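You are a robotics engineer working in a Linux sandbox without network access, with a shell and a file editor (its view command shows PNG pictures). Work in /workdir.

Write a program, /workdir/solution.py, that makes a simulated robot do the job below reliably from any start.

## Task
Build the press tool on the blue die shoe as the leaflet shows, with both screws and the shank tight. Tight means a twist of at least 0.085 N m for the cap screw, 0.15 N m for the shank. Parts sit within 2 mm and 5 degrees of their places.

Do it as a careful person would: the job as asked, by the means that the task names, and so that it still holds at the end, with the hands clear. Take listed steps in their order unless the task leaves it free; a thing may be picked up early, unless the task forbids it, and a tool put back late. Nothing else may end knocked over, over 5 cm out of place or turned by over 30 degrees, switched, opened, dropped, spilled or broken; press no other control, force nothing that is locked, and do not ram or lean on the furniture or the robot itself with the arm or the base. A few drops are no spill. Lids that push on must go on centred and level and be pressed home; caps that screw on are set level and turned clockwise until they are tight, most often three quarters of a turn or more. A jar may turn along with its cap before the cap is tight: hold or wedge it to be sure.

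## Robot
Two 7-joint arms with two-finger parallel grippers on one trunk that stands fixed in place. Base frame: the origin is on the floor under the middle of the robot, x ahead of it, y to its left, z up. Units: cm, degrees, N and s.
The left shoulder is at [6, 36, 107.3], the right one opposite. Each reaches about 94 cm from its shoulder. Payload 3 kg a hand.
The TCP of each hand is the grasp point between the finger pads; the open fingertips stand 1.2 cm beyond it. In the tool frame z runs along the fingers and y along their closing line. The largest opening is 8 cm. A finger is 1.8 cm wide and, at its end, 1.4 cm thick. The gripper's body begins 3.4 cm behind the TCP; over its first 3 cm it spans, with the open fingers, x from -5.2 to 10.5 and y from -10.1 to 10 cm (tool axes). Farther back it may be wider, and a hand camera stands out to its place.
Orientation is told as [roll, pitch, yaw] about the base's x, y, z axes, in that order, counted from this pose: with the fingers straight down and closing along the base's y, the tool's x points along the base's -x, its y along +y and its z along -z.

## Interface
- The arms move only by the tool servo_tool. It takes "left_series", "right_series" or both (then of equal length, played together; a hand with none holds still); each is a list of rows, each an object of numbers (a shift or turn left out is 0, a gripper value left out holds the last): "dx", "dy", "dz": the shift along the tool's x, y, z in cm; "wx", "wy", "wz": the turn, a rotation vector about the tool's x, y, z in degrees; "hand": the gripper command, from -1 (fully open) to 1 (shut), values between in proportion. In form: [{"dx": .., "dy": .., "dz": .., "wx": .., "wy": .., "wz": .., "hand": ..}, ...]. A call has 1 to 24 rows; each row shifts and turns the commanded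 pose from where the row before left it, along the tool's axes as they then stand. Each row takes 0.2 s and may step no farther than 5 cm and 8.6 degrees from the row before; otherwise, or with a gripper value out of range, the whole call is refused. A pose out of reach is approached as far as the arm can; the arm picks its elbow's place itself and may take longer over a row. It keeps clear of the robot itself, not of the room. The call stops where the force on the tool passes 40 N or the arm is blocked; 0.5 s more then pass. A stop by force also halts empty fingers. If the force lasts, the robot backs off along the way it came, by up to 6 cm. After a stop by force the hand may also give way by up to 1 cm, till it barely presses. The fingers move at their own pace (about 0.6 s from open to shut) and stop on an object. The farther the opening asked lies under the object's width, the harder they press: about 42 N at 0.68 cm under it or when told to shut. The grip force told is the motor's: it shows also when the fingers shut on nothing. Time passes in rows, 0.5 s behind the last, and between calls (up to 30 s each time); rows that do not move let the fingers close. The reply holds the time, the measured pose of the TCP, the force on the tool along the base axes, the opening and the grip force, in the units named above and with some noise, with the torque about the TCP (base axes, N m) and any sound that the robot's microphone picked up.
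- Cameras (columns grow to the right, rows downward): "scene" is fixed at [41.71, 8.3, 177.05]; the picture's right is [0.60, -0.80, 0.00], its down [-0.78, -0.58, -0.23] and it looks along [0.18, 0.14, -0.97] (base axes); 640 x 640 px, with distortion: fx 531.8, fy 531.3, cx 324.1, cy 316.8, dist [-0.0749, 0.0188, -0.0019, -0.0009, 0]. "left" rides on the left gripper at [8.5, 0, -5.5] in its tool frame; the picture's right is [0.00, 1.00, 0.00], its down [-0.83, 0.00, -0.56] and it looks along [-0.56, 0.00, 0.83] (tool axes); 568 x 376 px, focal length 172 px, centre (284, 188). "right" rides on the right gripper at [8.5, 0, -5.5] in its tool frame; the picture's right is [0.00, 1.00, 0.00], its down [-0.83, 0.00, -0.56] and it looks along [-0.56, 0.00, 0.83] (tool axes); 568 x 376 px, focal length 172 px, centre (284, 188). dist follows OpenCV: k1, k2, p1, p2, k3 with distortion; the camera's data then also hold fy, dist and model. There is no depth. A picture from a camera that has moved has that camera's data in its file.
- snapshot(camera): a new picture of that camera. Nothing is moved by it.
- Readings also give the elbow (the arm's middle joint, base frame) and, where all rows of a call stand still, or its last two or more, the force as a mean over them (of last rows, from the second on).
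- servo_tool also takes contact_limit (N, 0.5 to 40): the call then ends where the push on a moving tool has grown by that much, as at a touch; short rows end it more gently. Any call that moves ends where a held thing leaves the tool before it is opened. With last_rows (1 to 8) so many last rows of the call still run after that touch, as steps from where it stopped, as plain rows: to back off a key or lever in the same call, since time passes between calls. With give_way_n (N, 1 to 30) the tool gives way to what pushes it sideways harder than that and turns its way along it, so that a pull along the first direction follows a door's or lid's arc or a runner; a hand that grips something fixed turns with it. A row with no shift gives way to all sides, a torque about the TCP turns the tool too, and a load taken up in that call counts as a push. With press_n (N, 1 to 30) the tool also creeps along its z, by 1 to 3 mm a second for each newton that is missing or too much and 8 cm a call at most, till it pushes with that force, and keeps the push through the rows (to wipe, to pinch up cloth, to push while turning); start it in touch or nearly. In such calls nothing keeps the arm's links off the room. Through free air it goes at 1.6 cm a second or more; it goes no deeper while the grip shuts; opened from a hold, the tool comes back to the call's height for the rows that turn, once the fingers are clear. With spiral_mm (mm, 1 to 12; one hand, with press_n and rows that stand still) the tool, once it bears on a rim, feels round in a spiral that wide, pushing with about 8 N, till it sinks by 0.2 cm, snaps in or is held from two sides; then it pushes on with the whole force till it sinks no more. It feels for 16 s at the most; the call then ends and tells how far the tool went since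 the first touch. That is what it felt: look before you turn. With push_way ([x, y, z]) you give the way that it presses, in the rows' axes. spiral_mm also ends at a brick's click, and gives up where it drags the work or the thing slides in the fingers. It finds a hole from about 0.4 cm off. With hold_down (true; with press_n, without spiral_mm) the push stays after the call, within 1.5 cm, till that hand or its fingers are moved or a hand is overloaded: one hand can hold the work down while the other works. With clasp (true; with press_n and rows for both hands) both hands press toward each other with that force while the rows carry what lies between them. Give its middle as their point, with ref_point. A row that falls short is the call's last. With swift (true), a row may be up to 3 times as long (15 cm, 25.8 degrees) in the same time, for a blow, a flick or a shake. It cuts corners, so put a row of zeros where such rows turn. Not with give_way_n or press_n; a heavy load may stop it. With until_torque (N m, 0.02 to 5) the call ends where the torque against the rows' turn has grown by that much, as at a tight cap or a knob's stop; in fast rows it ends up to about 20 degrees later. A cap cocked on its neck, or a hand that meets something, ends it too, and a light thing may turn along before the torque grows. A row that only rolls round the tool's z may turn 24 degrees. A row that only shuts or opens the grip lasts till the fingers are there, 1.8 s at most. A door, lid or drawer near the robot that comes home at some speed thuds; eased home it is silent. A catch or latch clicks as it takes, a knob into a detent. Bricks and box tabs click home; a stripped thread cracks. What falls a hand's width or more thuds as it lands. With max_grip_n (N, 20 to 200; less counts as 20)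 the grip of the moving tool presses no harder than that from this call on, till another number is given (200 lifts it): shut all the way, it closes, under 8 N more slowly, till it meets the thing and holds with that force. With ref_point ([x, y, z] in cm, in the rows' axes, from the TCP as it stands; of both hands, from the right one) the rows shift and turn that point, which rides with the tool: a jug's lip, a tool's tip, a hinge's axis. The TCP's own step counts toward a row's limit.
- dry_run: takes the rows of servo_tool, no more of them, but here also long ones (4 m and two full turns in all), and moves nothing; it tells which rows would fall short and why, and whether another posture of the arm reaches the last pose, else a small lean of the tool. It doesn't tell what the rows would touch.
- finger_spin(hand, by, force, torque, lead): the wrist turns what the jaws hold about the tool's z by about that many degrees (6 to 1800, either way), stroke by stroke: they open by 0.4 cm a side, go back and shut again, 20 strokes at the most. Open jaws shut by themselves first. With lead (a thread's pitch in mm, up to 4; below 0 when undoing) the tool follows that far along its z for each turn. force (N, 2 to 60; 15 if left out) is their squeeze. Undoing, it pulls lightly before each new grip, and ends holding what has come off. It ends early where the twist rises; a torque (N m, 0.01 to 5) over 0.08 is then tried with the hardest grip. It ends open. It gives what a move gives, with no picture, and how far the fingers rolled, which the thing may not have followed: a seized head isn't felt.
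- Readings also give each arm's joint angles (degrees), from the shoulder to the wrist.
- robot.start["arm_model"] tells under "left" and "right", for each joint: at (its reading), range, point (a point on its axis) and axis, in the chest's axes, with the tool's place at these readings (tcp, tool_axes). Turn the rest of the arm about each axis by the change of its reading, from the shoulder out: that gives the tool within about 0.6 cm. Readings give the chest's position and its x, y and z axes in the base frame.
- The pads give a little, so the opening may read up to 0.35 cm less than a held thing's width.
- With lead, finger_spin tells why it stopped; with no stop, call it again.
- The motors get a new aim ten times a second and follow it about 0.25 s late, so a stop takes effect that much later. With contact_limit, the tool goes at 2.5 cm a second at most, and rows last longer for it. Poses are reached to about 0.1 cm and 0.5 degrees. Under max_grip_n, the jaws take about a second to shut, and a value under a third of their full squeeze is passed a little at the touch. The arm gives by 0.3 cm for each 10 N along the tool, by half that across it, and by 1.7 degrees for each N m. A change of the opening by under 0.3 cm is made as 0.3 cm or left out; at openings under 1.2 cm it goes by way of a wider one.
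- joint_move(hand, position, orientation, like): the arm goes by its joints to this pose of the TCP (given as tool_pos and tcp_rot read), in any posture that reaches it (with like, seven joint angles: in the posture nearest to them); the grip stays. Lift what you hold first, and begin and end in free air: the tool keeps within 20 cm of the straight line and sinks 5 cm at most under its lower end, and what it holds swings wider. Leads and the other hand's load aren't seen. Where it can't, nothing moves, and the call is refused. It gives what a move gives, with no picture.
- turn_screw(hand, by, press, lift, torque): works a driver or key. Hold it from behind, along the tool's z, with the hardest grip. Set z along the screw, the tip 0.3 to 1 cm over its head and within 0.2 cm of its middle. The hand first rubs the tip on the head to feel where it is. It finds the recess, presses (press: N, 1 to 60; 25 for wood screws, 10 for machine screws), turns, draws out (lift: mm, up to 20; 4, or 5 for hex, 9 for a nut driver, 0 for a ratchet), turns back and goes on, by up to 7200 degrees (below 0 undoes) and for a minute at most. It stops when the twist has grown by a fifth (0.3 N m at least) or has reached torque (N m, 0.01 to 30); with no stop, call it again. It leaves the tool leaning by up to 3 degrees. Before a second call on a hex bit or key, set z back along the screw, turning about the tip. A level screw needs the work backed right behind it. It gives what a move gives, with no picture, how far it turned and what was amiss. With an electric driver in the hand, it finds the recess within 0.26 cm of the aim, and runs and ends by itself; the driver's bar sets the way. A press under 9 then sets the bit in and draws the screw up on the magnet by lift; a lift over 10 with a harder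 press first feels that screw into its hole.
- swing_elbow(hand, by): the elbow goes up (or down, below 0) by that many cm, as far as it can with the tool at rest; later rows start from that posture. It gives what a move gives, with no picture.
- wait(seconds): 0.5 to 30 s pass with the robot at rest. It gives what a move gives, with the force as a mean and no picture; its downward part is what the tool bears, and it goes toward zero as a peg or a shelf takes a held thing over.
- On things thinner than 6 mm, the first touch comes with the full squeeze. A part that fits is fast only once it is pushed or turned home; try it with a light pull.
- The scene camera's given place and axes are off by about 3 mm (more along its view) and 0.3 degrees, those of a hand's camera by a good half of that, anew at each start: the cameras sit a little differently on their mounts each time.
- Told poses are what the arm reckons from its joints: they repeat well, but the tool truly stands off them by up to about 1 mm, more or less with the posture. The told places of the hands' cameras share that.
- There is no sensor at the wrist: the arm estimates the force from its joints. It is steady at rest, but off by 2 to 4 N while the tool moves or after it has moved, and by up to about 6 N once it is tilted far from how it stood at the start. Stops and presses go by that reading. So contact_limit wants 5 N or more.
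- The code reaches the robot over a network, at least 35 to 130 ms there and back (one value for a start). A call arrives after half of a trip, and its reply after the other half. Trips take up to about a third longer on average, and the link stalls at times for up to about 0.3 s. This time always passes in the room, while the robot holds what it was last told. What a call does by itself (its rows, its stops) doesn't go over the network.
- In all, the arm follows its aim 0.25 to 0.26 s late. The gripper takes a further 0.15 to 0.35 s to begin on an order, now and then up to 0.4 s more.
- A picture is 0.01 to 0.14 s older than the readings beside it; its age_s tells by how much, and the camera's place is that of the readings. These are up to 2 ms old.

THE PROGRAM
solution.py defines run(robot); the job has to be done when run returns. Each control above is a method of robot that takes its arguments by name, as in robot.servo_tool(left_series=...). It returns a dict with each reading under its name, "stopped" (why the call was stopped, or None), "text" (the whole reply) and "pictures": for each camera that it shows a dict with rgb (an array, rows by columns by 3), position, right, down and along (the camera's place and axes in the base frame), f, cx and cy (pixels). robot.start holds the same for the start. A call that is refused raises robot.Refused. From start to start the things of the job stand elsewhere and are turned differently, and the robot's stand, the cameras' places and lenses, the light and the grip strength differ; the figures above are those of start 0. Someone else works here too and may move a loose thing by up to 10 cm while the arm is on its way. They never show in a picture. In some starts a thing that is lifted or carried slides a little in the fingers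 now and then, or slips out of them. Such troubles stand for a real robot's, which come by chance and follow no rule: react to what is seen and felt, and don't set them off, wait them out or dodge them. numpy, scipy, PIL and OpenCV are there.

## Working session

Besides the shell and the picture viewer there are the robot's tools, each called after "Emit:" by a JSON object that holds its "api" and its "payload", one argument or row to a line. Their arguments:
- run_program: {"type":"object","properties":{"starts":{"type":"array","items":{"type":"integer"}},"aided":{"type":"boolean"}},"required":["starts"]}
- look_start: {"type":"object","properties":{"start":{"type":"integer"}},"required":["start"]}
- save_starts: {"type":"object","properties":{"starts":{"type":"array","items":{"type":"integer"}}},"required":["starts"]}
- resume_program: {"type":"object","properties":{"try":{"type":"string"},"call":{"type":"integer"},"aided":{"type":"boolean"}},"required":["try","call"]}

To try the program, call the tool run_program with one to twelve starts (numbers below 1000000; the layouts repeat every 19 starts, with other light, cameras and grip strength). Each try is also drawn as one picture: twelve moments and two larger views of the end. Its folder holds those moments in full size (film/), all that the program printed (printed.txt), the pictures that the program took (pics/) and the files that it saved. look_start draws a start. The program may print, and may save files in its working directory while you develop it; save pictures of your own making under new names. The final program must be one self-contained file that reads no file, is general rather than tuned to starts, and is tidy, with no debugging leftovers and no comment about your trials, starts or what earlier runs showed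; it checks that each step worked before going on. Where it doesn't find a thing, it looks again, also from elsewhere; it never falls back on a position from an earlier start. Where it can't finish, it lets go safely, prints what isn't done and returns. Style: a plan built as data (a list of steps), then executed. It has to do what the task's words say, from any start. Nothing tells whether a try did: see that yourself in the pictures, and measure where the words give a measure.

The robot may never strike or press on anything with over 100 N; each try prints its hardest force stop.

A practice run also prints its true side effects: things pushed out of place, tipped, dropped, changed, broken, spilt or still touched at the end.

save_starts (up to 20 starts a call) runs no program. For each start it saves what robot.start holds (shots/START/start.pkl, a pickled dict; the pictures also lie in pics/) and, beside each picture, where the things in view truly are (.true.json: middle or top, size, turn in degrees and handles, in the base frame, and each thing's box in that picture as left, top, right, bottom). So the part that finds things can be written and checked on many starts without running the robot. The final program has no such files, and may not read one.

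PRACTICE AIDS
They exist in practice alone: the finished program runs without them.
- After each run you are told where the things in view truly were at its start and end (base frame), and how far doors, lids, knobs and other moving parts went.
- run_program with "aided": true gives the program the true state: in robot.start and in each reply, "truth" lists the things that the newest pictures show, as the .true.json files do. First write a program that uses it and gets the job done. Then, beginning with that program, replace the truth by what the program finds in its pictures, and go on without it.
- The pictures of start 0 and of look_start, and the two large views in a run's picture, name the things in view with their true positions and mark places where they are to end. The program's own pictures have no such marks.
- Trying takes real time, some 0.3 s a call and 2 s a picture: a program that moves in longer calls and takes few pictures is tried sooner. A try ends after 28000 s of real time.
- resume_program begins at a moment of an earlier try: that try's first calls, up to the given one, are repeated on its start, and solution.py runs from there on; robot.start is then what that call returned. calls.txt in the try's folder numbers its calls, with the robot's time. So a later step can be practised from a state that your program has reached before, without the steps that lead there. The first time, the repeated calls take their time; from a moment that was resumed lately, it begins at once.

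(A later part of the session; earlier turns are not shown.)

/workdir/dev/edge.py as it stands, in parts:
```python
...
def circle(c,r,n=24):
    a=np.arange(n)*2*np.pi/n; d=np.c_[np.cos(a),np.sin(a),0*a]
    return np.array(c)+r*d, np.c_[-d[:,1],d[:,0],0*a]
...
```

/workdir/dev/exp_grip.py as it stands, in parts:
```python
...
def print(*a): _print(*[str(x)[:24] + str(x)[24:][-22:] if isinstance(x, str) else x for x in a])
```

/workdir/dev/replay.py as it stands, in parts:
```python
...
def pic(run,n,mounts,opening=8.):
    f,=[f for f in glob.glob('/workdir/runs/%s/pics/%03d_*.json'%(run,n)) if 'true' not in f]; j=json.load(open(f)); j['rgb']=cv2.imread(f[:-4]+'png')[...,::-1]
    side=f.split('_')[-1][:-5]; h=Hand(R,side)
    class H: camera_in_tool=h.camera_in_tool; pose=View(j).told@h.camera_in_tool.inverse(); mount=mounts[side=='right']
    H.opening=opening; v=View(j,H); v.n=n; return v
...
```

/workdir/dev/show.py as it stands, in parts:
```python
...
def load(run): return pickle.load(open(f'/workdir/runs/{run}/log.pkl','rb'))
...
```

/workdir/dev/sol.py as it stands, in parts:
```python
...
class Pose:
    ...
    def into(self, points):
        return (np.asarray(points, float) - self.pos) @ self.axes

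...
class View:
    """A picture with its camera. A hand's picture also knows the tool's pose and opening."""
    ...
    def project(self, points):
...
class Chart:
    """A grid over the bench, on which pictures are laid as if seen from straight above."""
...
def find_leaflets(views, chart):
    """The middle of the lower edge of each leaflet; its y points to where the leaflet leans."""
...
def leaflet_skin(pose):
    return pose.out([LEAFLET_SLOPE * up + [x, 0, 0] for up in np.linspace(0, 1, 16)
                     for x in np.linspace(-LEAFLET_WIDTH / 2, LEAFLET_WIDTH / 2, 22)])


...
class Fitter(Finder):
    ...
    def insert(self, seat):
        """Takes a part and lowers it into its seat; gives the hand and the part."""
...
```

```bash
cd /workdir && cat src/h_screws.py src/i_plan.py src/d_locate.py; ls runs/032_start115; sed -n 232,262p runs/032_start115/calls.txt | cut -c1-250
```

```text
# ------------------------------------------------------------------------------------------------------------ screwing

STROKE = 280.0
PITCH = {SCREW: 0.1, SHANK: 0.15}
TIGHT = {SCREW: 0.22, SHANK: 0.16}    # N m, with room for the noise of the readings
SOCKET_DEPTH = 0.4


class Builder(Fitter):
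    """Adds what turns: the screws, the shank and the hex driver."""

    def at_seat(self, seat):
        return min(self.built(seat.kind), key=lambda thing: np.linalg.norm(thing.pose.pos - self.place_of(seat).pos))

    def square(self, guide):
        """Nudges the bridge, with all that is screwed to it, till it sits truly over the guide."""
        seat, ends = Seat(BRIDGE, 0, guide, 0), [(-PILLAR_X, 0, 0), (PILLAR_X, 0, 0)]
        top = self.built(BRIDGE)[0].pose.out(BRIDGE.height * UP)
        hand, tool = self.hand_for(top), None
        for tolerance in (0.08, 0.08, 0.11, 0.15):
            views = self.look_around(hand, Pose(top + 5 * UP, FINGERS_DOWN))
            bridge, goal = self.sight_built(views, BRIDGE), self.sight_seat(views, seat)[0]
            if np.linalg.norm(bridge.out(ends) - goal.out(ends), axis=1).max() < tolerance:
                return
            tool = tool or min((bridge @ Pose((BRIDGE.height + 0.4) * UP, tool_axes(yaw)) for yaw in (0, 180)),
                               key=lambda grip: abs(hand.yaw_of(grip) - hand.easy_yaw(top)))
            self.travel(hand, tool.shifted(3 * UP), BRIDGE.width + 1.3)
            hand.feel(tool, limit=8, step=0.5)
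            hand.fingers(0)
            tool = goal @ bridge.inverse() @ Pose(np.r_[hand.pose.pos[:2], tool.pos[2]], hand.pose.axes)
            hand.settle(tool)
            hand.fingers(BRIDGE.width + 1.3)
            hand.back_off(3 * UP)
        raise Trouble(f"the bridge does not sit truly over the {guide.name}")

    def straddle(self, seat):
        """Sets open fingers round the head of a screw or the shank, ready for a stroke; gives the hand."""
        kind, bridge = seat.kind, self.built(BRIDGE)[0]
        grip = [seat.x, 0, BRIDGE.height + (1.5 if kind is SCREW else 2.2)]
        hand = self.hand_for(bridge.pose.out(grip))
        axes = tool_axes(hand.easy_yaw(bridge.pose.out(grip)) + STROKE / 2)
        self.travel(hand, Pose(bridge.pose.out(grip) + 4 * UP, axes), kind.width + 1.0)
        start = Pose(self.sight_built([hand.look()], BRIDGE).out(grip), axes)
        touched = hand.feel(start.shifted(3.5 * UP), start, limit=8, step=0.5)
        if touched and hand.pose.pos[2] > start.pos[2] + 0.3:
            hand.back_off(2 * UP)
            raise Trouble(f"the fingers met something over {seat}")
        return hand

    def run_down(self, seat):
        """Turns a screw or the shank down onto the bridge with the fingers."""
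        kind, thing, hand = seat.kind, self.at_seat(seat), self.straddle(seat)
        way = LEVEL[kind] + kind.drums[-1][0] - LEVEL[BRIDGE] - BRIDGE.height
        for _ in range(int(way / PITCH[kind] * 360 / STROKE) + 1):
            hand.follow([hand.aim] + hand.roll(hand.aim.shifted(-0.15 * UP), STROKE), 0)
            hand.follow([hand.aim] + hand.roll(hand.aim.shifted(0.15 * UP), -STROKE), kind.width + 1.0)
        hand.back_off(4 * UP)
        if not self.sight_seated(thing, seat, hand, way):
            if kind is SCREW:
                self.square(PUNCH_PLATE)
            raise Trouble(f"{seat} has not gone down")

    def tighten_by_hand(self, seat):
        hand = self.straddle(seat)
        idle = hand.idle_torque(hand.aim.pos)
        hand.fingers(0)
        hand.follow(hand.roll(hand.aim, STROKE - 20 * NOTCH, 12))
        tight = hand.wind(hand.aim.pos, 20, idle + TIGHT[seat.kind], 8)
        hand.fingers(seat.kind.width + 1.0)
        hand.back_off(4 * UP)
        if not tight:
            raise Trouble(f"{seat} is not tight yet")

    def swing_range(self, pose):
        """The tool poses, clockwise, through which the load can be turned at that pose without a break."""
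        hand, thing = self.load.hand, self.load.thing
        points, runs = self.obstacles([thing]), [[]]
        tools = [pose @ upright(0, 0, 0, yaw) @ self.load.hold for yaw in range(0, 360, NOTCH)]
        for tool in sorted(tools, key=hand.yaw_of, reverse=True):
            if np.isfinite(self.stance_cost(hand, tool, thing.kind.width, points)):
                runs[-1].append(tool)
            else:
                runs.append([])
        longest = max(runs, key=len)
        return longest[max(len(longest) - 30, 0) // 2:][:30]

    def tighten(self, seat):
        """Sets the hex driver into a screw's head and turns it till the screw is tight."""
        def socket(screw):
            return screw.pose.shifted((SCREW.height - SOCKET_DEPTH) * UP)

        def aim(views):
            thing.pose = self.sight_built(views, BRIDGE) @ upright(seat.x, 0, BRIDGE.height - SCREW.drums[-1][0])
            thing.pose = self.sight(views, thing, 0.06) or thing.pose
            return [socket(thing)]

        thing = self.at_seat(seat)
        if not self.load or len(self.swing_range(socket(thing))) < 16:
            self.return_driver()
            grasp = self.plan_grasp(self.to_hand(DRIVER), [socket(screw) for screw in self.built(SCREW)])
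            if not grasp:
                raise Trouble("no grip is found for the hex driver")
            self.take(grasp)
        hand = self.load.hand
        for _ in HOPS:
            tools = self.swing_range(socket(thing)) or self.load.tools[-1:]
            tool = self.bring(tools[0], SOCKET_DEPTH, aim)[0]
            self.stance, pivot = None, tool.out(self.load.hold.inverse().pos)
            idle = hand.idle_torque(pivot)
            hand.feel(tool.shifted(0.6 * UP), tool.shifted(-0.3 * UP), limit=15, step=0.2)
            tight = hand.wind(pivot, len(tools) - 1, idle + TIGHT[SCREW], 4)
            for _ in range(3 * tight):
                hand.twist(pivot, -NOTCH)
            hand.back_off(2 * UP)
            self.check_grip()
            self.load.misses = 0 if tight else self.load.misses + 1
            if tight:
                return
        self.return_driver()
        raise Trouble(f"the hex driver has not tightened {seat}")

    def return_driver(self):
        """Gets the hex driver into its stand, turned as it was if it can be."""
        for _ in range(4):
            driver = self.to_hand(DRIVER)[0]
            if driver.holder:
                return
            stances = [(socket, socket @ self.load.hold) for socket in self.sockets(driver) if self.load]
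            if stances and self.stance_cost(self.load.hand, stances[0][1], DRIVER.width, self.obstacles([driver])) < 20:
                self.put_down(*stances[0])
            else:
                self.set_aside(driver)
            self.recover()
        raise Trouble("the hex driver is not in its stand")

    def clear_hands(self):
        """Sets down what is still held and parks both hands."""
        if self.load:
            with suppress(Trouble):
                self.set_aside(self.load.thing)
        if self.load:
            self.lay_down()
        for hand in self.hands:
            self.make_room(hand)


# ------------------------------------------------------------------------------------------------------------ the plan

PLAN = [
    ("find the parts", Builder.find_all),
    ("measure the cameras", Builder.calibrate),
    *[(f"fetch each far {kind.name}", Builder.gather, kind) for kind in (BUSH, SPRING)],
    *[(f"put in {seat}", Builder.fit, seat) for seat in STACK + SCREWS],
    ("line up the bridge", Builder.square, PUNCH_PLATE),
    *[(f"run down {seat}", Builder.run_down, seat) for seat in SCREWS],
    *[(f"tighten {seat}", Builder.tighten, seat) for seat in SCREWS],
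    ("put the hex driver back", Builder.return_driver),
    (f"put in {TOP}", Builder.fit, TOP),
    (f"run down {TOP}", Builder.run_down, TOP),
    (f"tighten {TOP}", Builder.tighten_by_hand, TOP),
    ("square up the tool", Builder.square, SHOE),
    ("take the hands away", Builder.clear_hands),
]
ATTEMPTS = 15


def attempt(builder, name, action, *details):
    """Carries out a step, again after each trouble; tells whether it is done."""
    builder.surveyed = False
    for _ in range(ATTEMPTS):
        try:
            builder.recover()
            action(builder, *details)
            return True
        except (Trouble, builder.robot.Refused) as trouble:
            print(f"{name}: {trouble}")
    return False


def run(robot):
    builder = Builder(robot)
    for number, step in enumerate(PLAN):
        if not attempt(builder, *step):
            with suppress(Trouble, robot.Refused):
                builder.clear_hands()
            print("Not done:", "; ".join(name for name, *_ in PLAN[number:-1] or PLAN[-1:]))
            return
    print("The press tool is built.")


# --------------------------------------------------------------------------------- finding a part that has gone astray

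# Turns about a part's x and y with which the search begins; the likelier ones stand more than once.
BOX_TIPS = [(0, 0)] * 4 + [(0, 12), (0, 25), (35, 0), (65, 0)]
ROD_TIPS = [(0, 90)] * 6 + [(0, tip) for tip in (0, 50, 70, 110, 130, 180)]


class Evidence:
    """What speaks for a part of one kind in a picture: its colour, and edges of no known thing."""

    def __init__(self, view, kind, others):
        self.view, self.kind, self.others = view, kind, others
        self.unexplained = unexplained = view.free.copy()
        for other in others:
            if other.kind.box:
                points, tangents = seen_outline(view, other.kind, other.pose)
                dashes = view.project(np.stack([points - 0.35 * tangents, points + 0.35 * tangents], 1))
                cv2.polylines(unexplained, np.round(dashes[view.shows(points)]).astype(np.int32), False, 0, 3)
            elif view.shows(other.pose.out(skin(other.kind))).any():
                view.cover(other.pose.out(skin(other.kind)), unexplained)
        smooth = cv2.GaussianBlur(20 * np.sqrt(view.rgb + 10), (0, 0), 0.7)
        dx, dy = (cv2.Sobel(smooth, -1, 1 - k, k, scale=1 / 8) for k in (0, 1))
        xx, xy, yy = (dx * dx).sum(2), (dx * dy).sum(2), (dy * dy).sum(2)
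        self.edges = np.dstack([yy - xx, -2 * xy]) / (xx + yy + 6)[..., None]
        self.field = np.dstack([yy - xx, -2 * xy]) * (unexplained / (xx + yy + 25))[..., None]
        self.colour = view.mask(kind.colour)

    def rate(self, middles, axes, blur, thinning):
        """A score for each pose, given by the part's middle and its axes."""
        view, kind = self.view, self.kind
        field = cv2.GaussianBlur(self.field, (0, 0), blur) * (1 + blur / 2)
        eyes = unit(view.camera.pos - middles)
        rise = np.round(np.degrees(np.arcsin((eyes * axes[:, :, 2]).sum(1).clip(-1, 1))) / 15) * 15
        if kind.box:
            rise[:] = 90
        else:
            side = unit(np.cross(axes[:, :, 2], eyes))
            axes = np.stack([np.cross(side, axes[:, :, 2]), side, axes[:, :, 2]], 2)
        middle, scores = kind.height / 2 * UP, np.zeros(len(middles))
        for angle in np.unique(rise):
            def pixels(points):
                return view.project(middles[group, None] + (points - middle) @ axes[group].transpose(0, 2, 1))

            group = rise == angle
            points, tangents = (part[::thinning] for part in outline(kind, middle + 20 * heading(angle)[[0, 2, 1]]))
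            at = pixels(points)
            x, y = np.moveaxis(unit(pixels(points + 0.05 * tangents) - at), -1, 0)
            edges = (sample(field, at) * np.dstack([x * x - y * y, 2 * x * y])).sum(2).mean(1)
            scores[group] = edges + 0.3 * sample(self.colour, pixels(core(kind))).mean(1)
        return scores

    def rate_closely(self, pose):
        """How well an edge runs along each bit of the part's outline that shows, off the known edges."""
        points, tangents = seen_outline(self.view, self.kind, pose, self.others)
        at, along, across = self.view.normals(points, tangents)
        x, y = along.T
        edges = sample(self.edges, np.array([at + step * across for step in (-0.7, 0, 0.7)]))
        return (edges * np.c_[x * x - y * y, 2 * x * y]).sum(2).max(0)[sample(self.unexplained, at) > 0]

    def fits(self, colour, points, things):
        """Which of the points have the colour or are hidden by one of the things."""
        return np.any([sample(self.view.mask(colour), self.view.project(points)) > 0.5]
                      + [thing.hides(points, self.view.camera.pos, 0.4) for thing in things], 0)


def buried(points, things):
    """Which of the points lie in the bench or in one of the things."""
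    return np.any([points[:, 2] < TABLE] + [thing.contains(points) for thing in things], 0)


def possible(kind, middles, axes, others):
    """Which of the poses have a part neither inside other things nor hanging in the air."""
    points = (middles[:, None] + (core(kind) - kind.height / 2 * UP) @ axes.transpose(0, 2, 1)).reshape(-1, 3)
    near = min(kind.height, kind.width) / 2 + 0.7
    gaps = KDTree(skins(others)).query(points, distance_upper_bound=near)[0]
    borne = np.minimum(gaps, points[:, 2] - PLATE_REST) < near
    return borne.reshape(len(middles), -1).any(1) & ~buried(points, others).reshape(len(middles), -1).any(1)


def likely_poses(evidences, kind, near, spread, top, others, count=5):
    """Scatters poses about a point and lets them climb to where they suit the pictures best."""
    def rate(middles, axes, blur, thinning):
        scores, some = np.zeros(len(middles)), possible(kind, middles, axes, others)
        scores[some] = sum(evidence.rate(middles[some], axes[some], blur, thinning) for evidence in evidences)
        return scores

    dice = np.random.default_rng(0)
    low = TABLE + min(kind.height, kind.width) / 2 - 0.3
    middles = dice.uniform([*(near[:2] - spread), low], [*(near[:2] + spread), top], (1000000, 3))
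    chance = 0.15 + np.exp((low - middles[:, 2]) / 2.5)
    for evidence in evidences:
        pixels = evidence.view.project(middles).reshape(1000, -1, 2)
        busy = cv2.dilate(np.linalg.norm(evidence.field, axis=2), None,
                          iterations=int(2 + kind.width / 2 * evidence.view.scale(near)))
        chance *= sample(np.where(evidence.view.free, 0.02 + evidence.colour * busy, 0.15).astype(np.float32) - 0.15,
                         pixels).ravel() + 0.15
    middles = middles[dice.choice(len(middles), 40000, p=chance / chance.sum())]
    tips = dice.choice(BOX_TIPS if kind.box else ROD_TIPS, len(middles))
    axes = Rotation.from_euler("xyz", np.c_[tips, dice.uniform(0, 360, len(tips))], degrees=True).as_matrix()
    scores = rate(middles, axes, 2.0, 3)
    for keep, tries, size, rounds in ((800, 8, 0.4, 3), (150, 16, 0.25, 5), (30, 40, 0.12, 6)):
        best = np.argsort(-scores)
        cells = np.round(np.c_[middles, 2 * axes[:, :, 0 if kind.box else 2]][best])
        best = best[np.sort(np.unique(cells, axis=0, return_index=True)[1])][:keep]
        middles, axes = middles[best], axes[best]
        for _ in range(rounds):
            steps = dice.normal(0, size, (len(best), tries, 6)) * np.linspace(0, 1.5, tries)[:, None]
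            swings = Rotation.from_rotvec(steps[..., 3:].reshape(-1, 3) / max(kind.height, *kind.box, 3) * 2)
            middles = (middles[:, None] + steps[..., :3]).reshape(-1, 3)
            axes = swings.as_matrix() @ np.repeat(axes, tries, 0)
            scores = rate(middles, axes, 4 * size, 1 + int(size / 0.2))
            winners = scores.reshape(-1, tries).argmax(1) + tries * np.arange(len(best))
            middles, axes, scores = middles[winners], axes[winners], scores[winners]
    poses = []
    for _ in range(count):
        best = scores.argmax()
        poses.append(Pose(middles[best] - kind.height / 2 * axes[best, :, 2], axes[best]))
        scores[np.linalg.norm(np.c_[middles - middles[best], axes[:, :, 2] - axes[best, :, 2]], axis=1) < 0.8] = -9
    return poses


def come_to_rest(kind, pose, others):
    """The poses like this one in which the part would rest on the level face under it."""
    middle = pose.out(kind.height / 2 * UP)
    floor = max([other.top for other in others if other.kind.box and other.top < middle[2]
                 and other.contains(np.array([[*middle[:2], other.middle[2]]]))[0]], default=TABLE)
    spot = np.r_[middle[:2], floor]
    if kind.box:
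        poses = [resting(kind, spot, pose.yaw)]
    elif abs(pose.tilt - 90) < 45:
        poses = [resting(kind, spot, bearing(way * pose.axes[:, 2]), lying_tilt(kind)) for way in (1, -1)]
    else:
        poses = [resting(kind, spot, 0, 0 if kind.reversible else 180)]
    return poses[:1] if kind.reversible else poses


def locate(views, kind, near, spread, others, guesses=()):
    """The poses, however turned, that the views may show a part in, with their scores, best first."""
    others = [other for other in others if np.abs(other.pose.pos - near)[:2].max() < spread + 14]
    evidences = [Evidence(view, kind, others) for view in views]
    top = max([other.top for other in others if other.built or other.kind.box] + [TABLE + 1.5])
    free = [refine(views, kind, pose, (0.3, 0.3, 0.3, 4, 4, 4), others=others)[0] for pose in
            likely_poses(evidences, kind, near, spread, top + max(kind.height, kind.width) / 2 + 0.3, others)]
    at_rest = [(0.06, rest) for pose in free for rest in come_to_rest(kind, pose, others)]
    at_rest += [(0.15, guess) for guess in guesses if np.abs(guess.pos - near)[:2].max() < spread]
    found = []
    for credit, pose in [(0, pose) for pose in free] + at_rest:
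        if credit:
            pose = refine(views, kind, pose, (0.2, 0.2, 0, 0, 0, 5 * bool(kind.box or pose.tilt)), others=others)[0]
        thing = Thing(kind, pose)
        around = arc((*thing.middle[:2], TABLE), max(kind.height, kind.width, *kind.box) / 2 + 1, 24)[0]
        edges = np.concatenate([evidence.rate_closely(pose) for evidence in evidences])
        coloured = np.any([evidence.fits(kind.colour, pose.out(core(kind)), others) for evidence in evidences], 0)
        on_bench = np.any([evidence.fits("green", around, others + [thing]) for evidence in evidences], 0)
        sunk = buried(pose.out(skin(kind)) + 0.15 * UP, others) * (pose.tilt > 12)
        against = 0.4 * np.mean(~coloured) + 0.4 * np.mean(~on_bench) + min(2 * np.mean(sunk), 0.2)
        found.append((credit + edges.sum() / (len(edges) + 5) - against, pose))
    return sorted(found, key=lambda entry: -entry[0])


def find_slide(views, kind, held, down, knocked):
    """A part's pose, all in the tool frame: held, unless all the views show plainly that it has slid.

    A round part looks alike whether it has sunk or swung; only a knock makes it swing.
    """
    def support(pose):
        return refine(views, kind, pose, (0.03, 0.03, 0.03, 0.3, 0.3, 0), frame=upright(0, 0, 0))[1]

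    drops, swings = np.arange(-0.9, 2.4, 0.1), np.arange(-24, 25)
    if kind.box:
        grid = np.arange(-2.4, 2.5, 0.15), drops, swings[::2]
    else:
        grid = ([0], [0], swings) if knocked else ([0], drops, [0])
    aside, drop, swing = map(np.ravel, np.meshgrid(*grid))
    turns = Rotation.from_rotvec(np.outer(swing, [0, 1, 0]), degrees=True).as_matrix()
    middles = turns @ held.out(kind.height / 2 * UP) + np.c_[aside, drop] @ [np.cross([0, 1, 0], down), down]
    axes = turns @ held.axes
    scores = np.min([Evidence(view, kind, ()).rate(middles, axes, 1.0, 1) for view in views], 0)
    change = np.linalg.norm([2 * aside, drop, swing / 2], axis=0)
    best = np.argmax(scores - 0.02 * change)
    slid = Pose(middles[best] - kind.height / 2 * axes[best, :, 2], axes[best])
    plain = scores[best] > scores[change < 0.15].max() + 0.05 and support(slid) > support(held) + 0.05
    return slid if plain else held
calls.txt
film
film.png
pics
printed.txt
solution.py
232 354.3 s wait
233 354.3 s snapshot
234 356.7 s servo_tool
235 357.8 s wait
236 357.9 s snapshot
237 361.4 s servo_tool
238 362.5 s wait
239 362.6 s snapshot
240 364.9 s servo_tool
241 366.1 s wait
242 366.1 s snapshot
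243 368.5 s servo_tool
244 369.6 s wait
245 369.6 s snapshot
246 373.4 s servo_tool
247 374.4 s servo_tool
248 375.4 s wait
249 375.5 s snapshot
250 377.9 s servo_tool
251 378.9 s wait
252 379.0 s snapshot
253 381.4 s servo_tool
254 382.4 s wait
255 382.5 s snapshot
256 387.0 s servo_tool
257 388.0 s wait
258 388.1 s snapshot
259 390.5 s servo_tool
260 391.6 s wait
261 391.6 s snapshot
262 394.0 s servo_tool
```

```bash
cd /workdir && cat runs/032_start115/printed.txt | cut -c1-250; cat dev/pv.py; ls runs/032_start115/pics | sed -n 1,12p; python3 dev/pv.py 032_start115 /tmp/a.png 3 1 - 242 246 249 254 260 263
```

```text
put in the left die bush: the left arm did not get there: stopped in row 17 (left hand): the held thing left the tool
put in the left die bush: the right arm did not get there: stopped in row 6 (right hand): the force on the tool passed its limit at 40 N (the readings are from after the stop)
put in the left die bush: the left arm did not get there: stopped in row 5 (left hand): the held thing left the tool
put in the left die bush: the left arm did not get there: stopped in row 15 (left hand): the held thing left the tool
put in the stripper plate: the right arm did not get there: stopped in row 2 (right hand): the held thing left the tool
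The press tool is built.
# pv.py run list from to | pv.py run out cols scale crop|- n..  : pictures of a run without log
import json,glob,sys,cv2,numpy as np
F={int(f.split('/')[-1].split('_')[0]):f for f in glob.glob('/workdir/runs/%s/pics/*.json'%sys.argv[1]) if 'true' not in f}
if sys.argv[2]=='list':
    o=[]
    for n in sorted(F):
        if int(sys.argv[3])<=n<=int(sys.argv[4]):
            j=json.load(open(F[n])); p,a,d=(np.array(j[k]) for k in ('position','along','down')); z=.83*a-.56*d; x=-.56*a-.83*d
            o.append('%d%s:%d,%d,%d'%(n,F[n].split('_')[-1][0],*np.round(p-8.5*x+5.5*z)))
    print(' '.join(o))
else:
    cols,sc=int(sys.argv[3]),float(sys.argv[4]); I=[]
    for n in sys.argv[6:]:
        im=cv2.imread(F[int(n)][:-4]+'png')
        if sys.argv[5]!='-': x0,y0,x1,y1=map(int,sys.argv[5].split(',')); im=im[y0:y1,x0:x1]
        im=cv2.resize(im,None,fx=sc,fy=sc,interpolation=cv2.INTER_CUBIC); cv2.putText(im,n,(3,14),0,.5,(0,255,255)); I.append(im)
    I+=[I[0]*0]*(-len(I)%cols); cv2.imwrite(sys.argv[2],np.vstack([np.hstack(I[i:i+cols]) for i in range(0,len(I),cols)]))
000_left.json
000_left.png
000_right.json
000_right.png
000_scene.json
000_scene.png
006_left.json
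006_left.png
010_left.json
010_left.png
015_right.json
015_right.png
```

View /tmp/a.png

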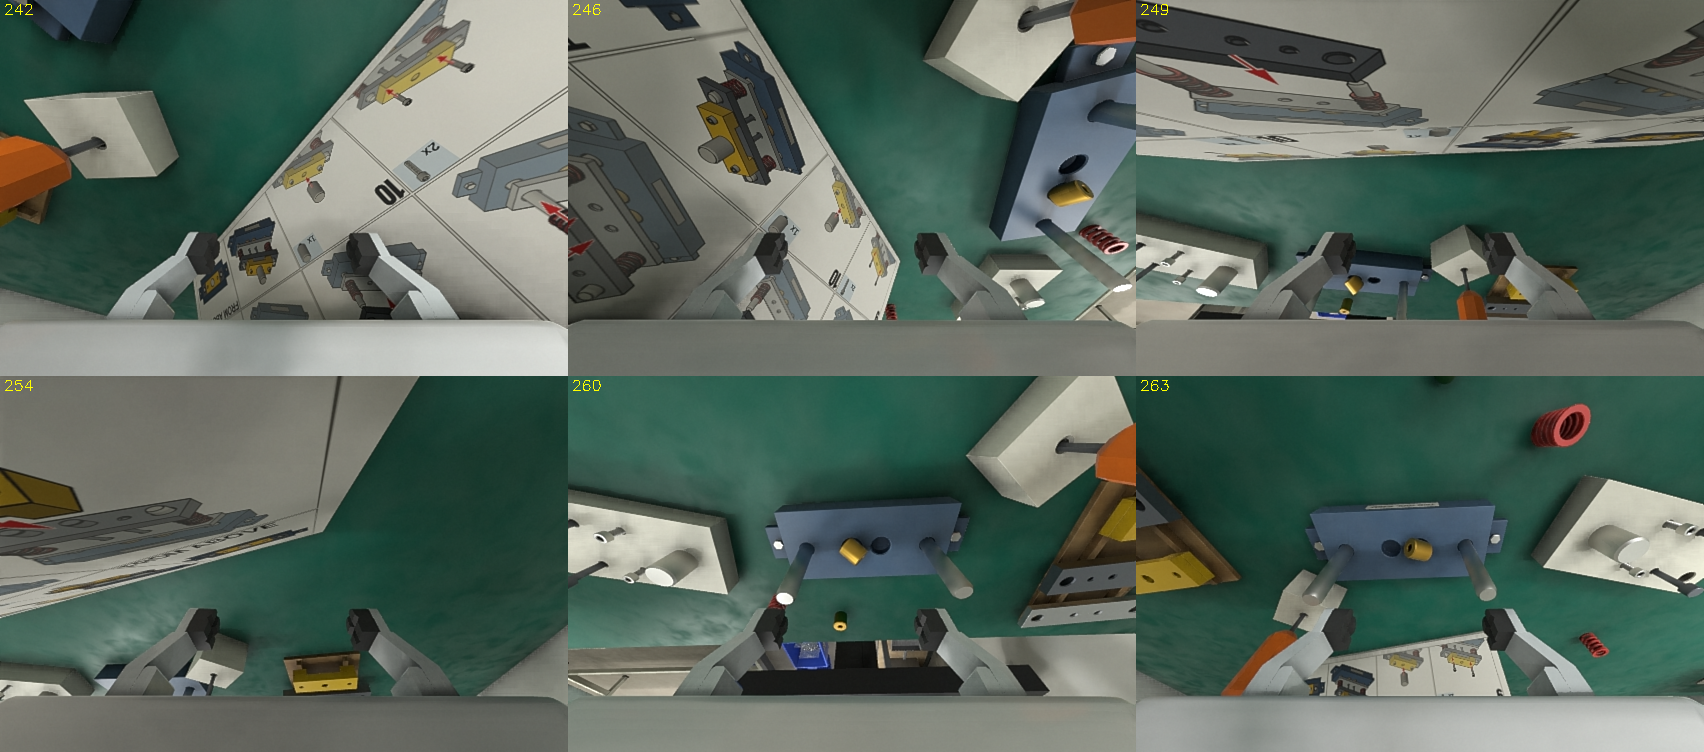

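```bash
cd /workdir && cat src/c_vision.py
```

```text
# -------------------------------------------------------------------------------------------------------------- seeing

# The edges of a finger that its camera sees: two ends (tool frame, y from the pad's face), number of points.
FINGER_EDGES = [((0.87, 0.927, 0.7), (0.87, 0.927, -0.45), 10), ((0.87, 1.44, 0.7), (0.87, 1.44, -0.45), 10),
                ((0.885, 0.98, 0.925), (0.885, 1.32, 0.925), 4), ((0.885, 0.2, 0.895), (0.885, 0.8, 0.895), 6),
                ((0.904, 1.696, -0.83), (0.995, 2.438, -2.092), 10), ((1.03, 2.527, -2.55), (1.03, 2.527, -3.1), 6),
                ((-0.867, 0.25, -0.58), (-0.867, 0.8, -0.58), 6)]


def finger_boxes(opening):
    """The fingers as (lowest corner, highest corner) in the tool frame."""
    half = opening / 2
    boxes = [((-0.9, half, -0.7), (0.9, half + 1.45, 1.2)), ((-1.0, half + 0.8, -1.6), (1.0, half + 2.2, -0.7)),
             ((-1.1, half + 1.1, -3.5), (1.1, half + 2.65, -1.6))]
    return boxes + [((a[0], -b[1], a[2]), (b[0], -a[1], b[2])) for a, b in boxes]


def box_points(low, high, spacing=99.0):
    axes = [np.linspace(a, b, 2 + int((b - a) / spacing)) for a, b in zip(low, high)]
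    return np.stack(np.meshgrid(*axes), -1).reshape(-1, 3)


def finger_outline(opening):
    return joined([line(*[(x, side * (opening / 2 + y), z) for x, y, z in (a, b)], count)
                   for a, b, count in FINGER_EDGES for side in (-1, 1)])


def sample(image, pixels, how=cv2.INTER_LINEAR):
    if not pixels.size:
        return np.zeros(pixels.shape[:-1] + image.shape[2:], image.dtype)
    rows = np.clip(pixels, -99, 9999).astype(np.float32).reshape(-1, pixels.shape[-2], 2)
    values = [cv2.remap(image, rows[begin:begin + 30000], None, how) for begin in range(0, len(rows), 30000)]
    return np.concatenate(values).reshape(pixels.shape[:-1] + image.shape[2:])


class View:
    """A picture with its camera. A hand's picture also knows the tool's pose and opening."""

    def __init__(self, picture, hand=None):
        self.rgb = np.asarray(picture["rgb"])[..., :3].astype(np.float32)
        u, _, v = np.linalg.svd(np.array([picture[k] for k in ("right", "down", "along")], float).T)
        self.camera = self.told = Pose(np.array(picture["position"], float), u @ v)
        self.focal = np.array([picture["f"], picture.get("fy", picture["f"])], float)
        self.centre = np.array([picture["cx"], picture["cy"]], float) - 0.5
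        self.dist = np.array(picture.get("dist", np.zeros(5)), float)
        self.hsv = cv2.cvtColor(cv2.GaussianBlur(self.rgb, (0, 0), 0.7) / 255, cv2.COLOR_RGB2HSV)
        self.free = np.zeros(self.rgb.shape[:2], np.uint8)
        self.free[3:-3, 3:-3] = 1
        if hand:
            self.tool, self.opening = hand.pose, hand.opening
            self.told = self.tool @ hand.camera_in_tool
            self.remount(hand.mount)
            for low, high in finger_boxes(self.opening) + [((-2, -30, -9), (2, 30, -3.7))]:
                self.cover(self.tool.out(box_points(low, high)))

    def remount(self, mount):
        self.camera = self.told @ Pose(mount[:3], turn(mount[3:]))

    def from_tool(self):
        """The same view, in the tool frame."""
        view = copy(self)
        view.camera = self.tool.inverse() @ self.camera
        return view

    def cover(self, points, mask=None):
        """Leaves what lies behind the hull of these points out of a mask, or out of all measuring."""
        mask = self.free if mask is None else mask
        hull = cv2.convexHull(np.round(self.project(points)).astype(np.int32))
        cv2.fillConvexPoly(mask, hull, 0)
        cv2.polylines(mask, [hull], True, 0, 3)

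    def project(self, points):
        q = self.camera.into(points)
        xy = q[..., :2] / np.maximum(q[..., 2:], 0.3)
        if self.dist.any():
            k1, k2, p1, p2, k3 = self.dist
            x, y = xy[..., 0], xy[..., 1]
            r = np.minimum(x * x + y * y, 2.0)
            gain = 1 + k1 * r + k2 * r ** 2 + k3 * r ** 3
            xy = np.stack([x * gain + 2 * p1 * x * y + p2 * (r + 2 * x * x),
                           y * gain + 2 * p2 * x * y + p1 * (r + 2 * y * y)], -1)
        return xy * self.focal + self.centre

    def at_height(self, pixels, z):
        flat = ((np.asarray(pixels, float) - self.centre) / self.focal).reshape(-1, 1, 2)
        flat = cv2.undistortPoints(flat, np.eye(3), self.dist).reshape(-1, 2)
        rays = np.c_[flat, np.ones(len(flat))] @ self.camera.axes.T
        return self.camera.pos + rays * (z - self.camera.pos[2]) / np.minimum(rays[:, 2:], -1e-3)

    def scale(self, point):
        """Pixels to the cm at a point."""
        return self.focal[0] / max(self.camera.into(point)[2], 1.0)

    def shows(self, points):
        return sample(self.free, self.project(points), cv2.INTER_NEAREST) > 0

    def mask(self, colour):
        hue, sat, value = np.moveaxis(self.hsv, -1, 0)
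        green = (hue > 105) & (hue < 185) & (sat > 0.22)
        light = np.median(value[green]) if green.any() else 0.3
        grey = ~green & (sat < 0.28) & ~((hue > 195) & (hue < 235) & (sat > 0.22))
        rules = {"green": lambda: green,
                 "grey": lambda: grey,
                 "white": lambda: grey & (value > 1.4 * light),
                 "blue": lambda: (hue > 190) & (hue < 240) & (sat > 0.16),
                 "yellow": lambda: (hue > 39) & (hue < 62) & (sat > 0.5),
                 "brass": lambda: (hue > 35) & (hue < 85) & (sat > 0.38),
                 "orange": lambda: (hue > 13) & (hue < 30) & (sat > 0.68),
                 "red": lambda: ((hue < 16) | (hue > 340)) & (sat > 0.38)}
        return (rules[colour]() & (self.free > 0)).astype(np.float32)

    def share(self, colour, points):
        """The share of these points that has the colour, of those that show."""
        seen = points[self.shows(points)]
        return float(sample(self.mask(colour), self.project(seen)).mean()) if len(seen) else 0.0

    def normals(self, points, tangents):
        pixels = self.project(points)
        along = unit(self.project(points + 0.01 * tangents) - pixels)
        return pixels, along, along[:, ::-1] * [-1, 1]

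    def edges(self, points, tangents, reach, masked=True):
        """For each model point the nearest strong edge across it: pixel, normal and weight."""
        pixels, along, across = self.normals(points, tangents)
        steps = np.arange(-reach - 1.5, reach + 1.51, 0.5)
        grid = pixels[:, None] + steps[None, :, None] * across[:, None]
        profile = sum(sample(self.rgb, grid + k * along[:, None], cv2.INTER_CUBIC) for k in (-1, 0, 1)) / 3
        slope = np.linalg.norm(profile[:, 3:] - profile[:, :-3], axis=2)
        steps = (steps[3:] + steps[:-3]) / 2
        peaks = (slope[:, 1:-1] >= slope[:, 2:]) & (slope[:, 1:-1] >= slope[:, :-2])
        best = 1 + np.argmax((slope * np.exp(-0.5 * (steps / reach) ** 2))[:, 1:-1] * peaks, 1)
        a, b, c = (slope[np.arange(len(best)), best + k] for k in (-1, 0, 1))
        good = (b >= a) & (b >= c) & (b > 6) & (self.shows(points) | (not masked))
        offset = good * (steps[best] + 0.25 * (a - c) / np.minimum(a - 2 * b + c, -1e-3))
        return pixels + offset[:, None] * across, across, good * np.minimum(b / 25, 1)


def seen_outline(view, kind, pose, others=()):
    """The part's edges in the base frame, without those that other things hide."""
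    points, tangents = outline(kind, pose.into(view.camera.pos))
    points, shows = pose.out(points), np.ones(len(points), bool)
    for other in others:
        shows &= ~other.hides(points, view.camera.pos)
    return points[shows], tangents[shows] @ pose.axes.T


def edge_score(views, kind, pose, shifts, others=()):
    """How well a part's outline lies on the pictures' edges, for each of the shifts."""
    scores = [np.full((len(shifts), 6), 0.25)]
    for view in views:
        points, tangents = seen_outline(view, kind, pose, others)
        smooth = cv2.GaussianBlur(view.rgb, (0, 0), 0.8)
        pixels = view.project(points[None] + shifts[:, None])
        across = view.normals(points, tangents)[2].astype(np.float32)
        slope = sum(sample(cv2.Sobel(smooth, -1, 1 - k, k, scale=1 / 8), pixels) * across[None, :, k, None]
                    for k in (0, 1))
        strength = np.linalg.norm(slope, axis=2)
        scores.append(np.where(sample(view.free, pixels, cv2.INTER_NEAREST), strength / (strength + 7), 0.25))
    return np.hstack(scores).mean(1)


def search(views, kind, pose, spread, turns=(0,), others=()):
    """Lays the part's outline on the pictures' edges, by level shifts and by turns about its middle."""
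    middle = Pose(Thing(kind, pose).middle)
    steps = np.linspace(-spread, spread, 2 * int(np.clip(spread * views[0].scale(middle.pos) / 1.2, 2, 16)) + 1)
    shifts = np.stack(np.meshgrid(steps, steps, [0.0]), -1).reshape(-1, 3)
    trials = [middle @ upright(0, 0, 0, angle) @ middle.inverse() @ pose for angle in turns]
    scores = np.array([edge_score(views, kind, trial, shifts, others) for trial in trials])
    return trials[scores.max(1).argmax()].shifted(shifts[scores.max(0).argmax()])


def refine(views, kind, pose, slack, start=None, others=(), frame=None):
    """Fits a part's pose to the edges in the views; gives it with the share of edges that agree.

    slack tells how far it may be from pose: three shifts and three turns, along and about the
    axes of frame.
    """
    frame = frame or Pose(pose.out([0, 0, kind.height]))
    slack = np.asarray(slack, float)
    free = slack > 0
    inside = frame.inverse() @ pose

    def posed(x):
        change = np.zeros(6)
        change[free] = x
        return frame @ Pose(change[:3], turn(change[3:])) @ inside

    def misses(x):
        trial = posed(x)
        return np.concatenate([((view.project(trial.out(points)) - pixels) * across).sum(1)
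                               for view, points, pixels, across, _ in found])

    first = frame.inverse() @ (start or pose) @ inside.inverse()
    x = np.r_[first.pos, turn_of(first.axes)][free]
    zoom = max(view.scale(corner) for view in views for corner in pose.out(skin(kind)[[0, -1]])) / 25
    for reach in (6.0, 3.0, 2.0, 1.5)[int(zoom < 1):]:
        found = []
        for view in views:
            points, tangents = seen_outline(view, kind, posed(x), others)
            keep = view.shows(points)
            if keep.sum() >= 6:
                found.append((view, posed(x).into(points[keep]), *view.edges(points[keep], tangents[keep], reach)))
        if not found:
            return pose, 0.0
        weight = np.concatenate([entry[-1] for entry in found])
        for _ in range(4):
            miss = misses(x)
            slopes = np.stack([(misses(x + step) - miss) / 1e-3 for step in 1e-3 * np.eye(len(x))], 1)
            trust = slopes.T * (weight / (1 + (miss / (reach / 4)) ** 2))
            prior = 1 / slack[free] ** 2
            x = x - np.linalg.solve(trust @ slopes + np.diag(prior), trust @ miss + prior * x)
    return posed(x), float(np.mean((np.abs(misses(x)) < 1.0) & (weight > 0.3)))


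class Chart:
    """A grid over the bench, on which pictures are laid as if seen from straight above."""

    def __init__(self, low=(36, -80), high=(112, 72), cell=0.33):
        self.cell = cell
        self.xy = np.stack(np.meshgrid(*[np.arange(a, b, cell) for a, b in zip(low, high)]), -1)

    def points(self, z):
        return np.dstack([self.xy, np.full(self.xy.shape[:2], z)])

    def paint(self, views, colour, z):
        """For each cell, in how many views it has the colour and in how many it shows."""
        pixels = [view.project(self.points(z)) for view in views]
        return (sum(sample(view.mask(colour), at) for view, at in zip(views, pixels)),
                sum(sample(view.free.astype(np.float32), at) for view, at in zip(views, pixels)))

    def matches(self, image, pattern, size, yaws, apart, most):
        """The best places and turns for pattern(x, y), a function that gives weights."""
        steps = np.arange(-int(size / self.cell), int(size / self.cell) + 1) * self.cell
        x, y = np.meshgrid(steps, steps)
        scores = np.array([cv2.filter2D(image, -1, pattern(x * c + y * s, y * c - x * s).astype(np.float32),
                                        borderType=cv2.BORDER_CONSTANT) for c, s, _ in map(heading, yaws)])
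        best = scores.max(0)
        for _ in range(most):
            cell = np.unravel_index(best.argmax(), best.shape)
            yield float(best[cell]), upright(*self.xy[cell], TABLE, yaws[scores[:, cell[0], cell[1]].argmax()])
            best[np.linalg.norm(self.xy - self.xy[cell], axis=-1) < apart] = -1


def find_boxes(views, kind, foot, chart, most=3):
    """Poses of level box-shaped parts of this kind with their foot at that height, best first."""
    def pattern(x, y):
        beyond = np.maximum(np.abs(x) - kind.box[0] / 2, np.abs(y) - kind.box[1] / 2)
        inner, rim = beyond < 0, (beyond > 0.3) & (beyond < 2)
        return inner / inner.sum() - rim / rim.sum()

    coloured, shown = chart.paint(views, kind.colour, foot + kind.height)
    found = []
    for match, pose in chart.matches(coloured / np.maximum(shown, 1), pattern, kind.box[0] / 2 + 4,
                                     np.arange(-180, 0, 5), kind.box[1], most):
        if match > 0.4:
            pose = pose.shifted((foot - TABLE) * UP)
            body = pose.out(skin(kind))
            view = max(views, key=lambda v: v.shows(body).mean() ** 3 / np.linalg.norm(v.camera.pos - pose.pos))
            pose = search([view], kind, pose, 1.3, np.arange(-6, 7, 1.5))
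            pose, support = refine([view], kind, pose, (1, 1, 0.3, 0, 0, 5))
            if support > 0.5:
                found.append((match + support, Pose(np.r_[pose.pos[:2], foot], pose.axes)))
    return [pose for _, pose in sorted(found, key=lambda entry: -entry[0])]


def find_blobs(views, kind):
    """Where patches of a small part's colour and size put its foot on the bench, surest first."""
    low, high, radius = kind.drums[-1]
    votes = []
    for view in views:
        mask = cv2.morphologyEx(view.mask(kind.colour).astype(np.uint8), cv2.MORPH_CLOSE, np.ones((3, 3)))
        count, labels, stats, middles = cv2.connectedComponentsWithStats(mask)
        green = view.mask("green")
        for label in range(1, count):
            area = stats[label, cv2.CC_STAT_AREA]
            spot = view.at_height(middles[label], TABLE + 0.4 * low + 0.6 * high)[0]
            size = area * unit(view.camera.into(spot))[2] / view.scale(spot) ** 2 / (2 * radius * (high - low))
            if area > 8 and 0.25 < size < 1.9 and 36 < spot[0] < 104 and abs(spot[1]) < 66:
                away = cv2.distanceTransform((labels != label).astype(np.uint8), cv2.DIST_L2, 3)
                on_bench = green[(away > 2) & (away < 3 + 0.8 * view.scale(spot))].mean()
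                steepness = unit(view.camera.pos - spot)[2]
                votes.append((spot[:2], (on_bench + 0.02) * min(size, 1) * steepness ** 2))
    found = []
    while votes:
        lead = max(votes, key=lambda vote: vote[1])[0]
        spots, weights = zip(*[vote for vote in votes if np.linalg.norm(vote[0] - lead) < 1.8])
        votes = [vote for vote in votes if np.linalg.norm(vote[0] - lead) >= 1.8]
        found.append((sum(weights), upright(*np.average(spots, 0, weights), TABLE)))
    return [pose for weight, pose in sorted(found, key=lambda entry: -entry[0]) if weight > 0.15]


LEAFLET_WIDTH, LEAFLET_SLOPE = 42.0, np.array([0.0, 14.0, 26.6])


def find_leaflets(views, chart):
    """The middle of the lower edge of each leaflet; its y points to where the leaflet leans."""
    def pattern(x, y):
        sheet = (np.abs(x) < LEAFLET_WIDTH / 2) & (y > 0) & (y < 2)
        rim = (np.abs(x) < LEAFLET_WIDTH / 2 + 4) & (y > -2) & (y < 2) & ~sheet
        return rim / rim.sum() - sheet / sheet.sum()

    green = chart.paint(views, "green", TABLE)[0]
    found = []
    for match, pose in chart.matches(np.minimum(green, 1), pattern, 26, np.arange(-135, -44, 2), 25, 4):
        beside = pose.out([(side * (LEAFLET_WIDTH / 2 + 3), y, 0) for side in (-1, 1) for y in (1, 2, 3)])
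        sheet = pose.out([(x, 2, 0) for x in range(-18, 19, 3)])
        if match > 0.7 and max(view.share("green", beside) - view.share("green", sheet) for view in views) > 0.6:
            found.append(pose)
    return found


def leaflet_skin(pose):
    return pose.out([LEAFLET_SLOPE * up + [x, 0, 0] for up in np.linspace(0, 1, 16)
                     for x in np.linspace(-LEAFLET_WIDTH / 2, LEAFLET_WIDTH / 2, 22)])
```

```bash
cd /workdir && cat dev/replay.py; ls runs/033_start115 runs/033_start115/pics | head -20; python3 dev/pv.py 032_start115 list 0 40; python3 dev/pv.py 032_start115 list 160 240
```

```text
import sys,json,glob; sys.path.insert(0,'/workdir/dev')
from show import *
np.set_printoptions(precision=2,suppress=True,linewidth=200)
S=pickle.load(open('/workdir/shots/0/start.pkl','rb'))
class R: start=S
def pic(run,n,mounts,opening=8.):
    f,=[f for f in glob.glob('/workdir/runs/%s/pics/%03d_*.json'%(run,n)) if 'true' not in f]; j=json.load(open(f)); j['rgb']=cv2.imread(f[:-4]+'png')[...,::-1]
    side=f.split('_')[-1][:-5]; h=Hand(R,side)
    class H: camera_in_tool=h.camera_in_tool; pose=View(j).told@h.camera_in_tool.inverse(); mount=mounts[side=='right']
    H.opening=opening; v=View(j,H); v.n=n; return v
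def bench(run,step):
    st=[s for s in load(run)['steps'] if s['name']==step][0]; b=Builder(R); b.things=things(st['things']); b.shoe=b.things[0]; b.mounts=st['mounts']; return b
runs/033_start115:
calls.txt
film
film.png
log.pkl
log.txt
pics
printed.txt
solution.py

runs/033_start115/pics:
000_left.json
000_left.png
000_right.json
000_right.png
000_scene.json
000_scene.png
006_left.json
006_left.png
010_left.json
0r:61,-23,102 6l:70,26,103 10l:54,26,103 15r:70,-22,103 20r:54,-22,103 21s:-91,143,121 27r:61,-3,89 31r:61,-3,86 35r:61,-3,84
167l:61,-1,88 170l:61,-1,88 179l:61,-2,86 183l:61,-2,86 187l:61,-2,89 190l:61,-2,89 193l:61,-2,89 197l:61,-1,86 200l:61,-2,86 203l:61,-1,86 206l:61,-4,86 210l:61,-5,86 213l:61,-5,86 217l:61,-1,86 220l:61,-2,86 224l:61,-2,87 228l:61,-1,101 231l:61,-2,101 234l:61,-2,101
```

```bash
cd /workdir && cat > /tmp/t.py <<'E'
import sys; sys.path.insert(0,'/workdir/dev')
from replay import *
m=[np.zeros(6)]*2
vs=[pic('032_start115',n,m) for n in (6,10,15,20)]
j=json.load(open('runs/032_start115/pics/021_scene.json')); j['rgb']=cv2.imread('runs/032_start115/pics/021_scene.png')[...,::-1]
sc=View(j)
L=find_leaflets(vs+[sc],Chart())
for l in L: print(l.pos,l.yaw)
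ims=[]
for v in vs:
    im=v.rgb[...,::-1].astype(np.uint8).copy()
    for l in L:
        p=leaflet_skin(l); p=p[v.camera.into(p)[:,2]>1]
        for u in v.project(p): cv2.circle(im,tuple(np.round(u).astype(int)),1,(0,0,255))
    ims.append(im)
cv2.imwrite('/tmp/a.png',np.vstack([np.hstack(ims[:2]),np.hstack(ims[2:])]))
E
python3 /tmp/t.py
```

```text
(no output)
```

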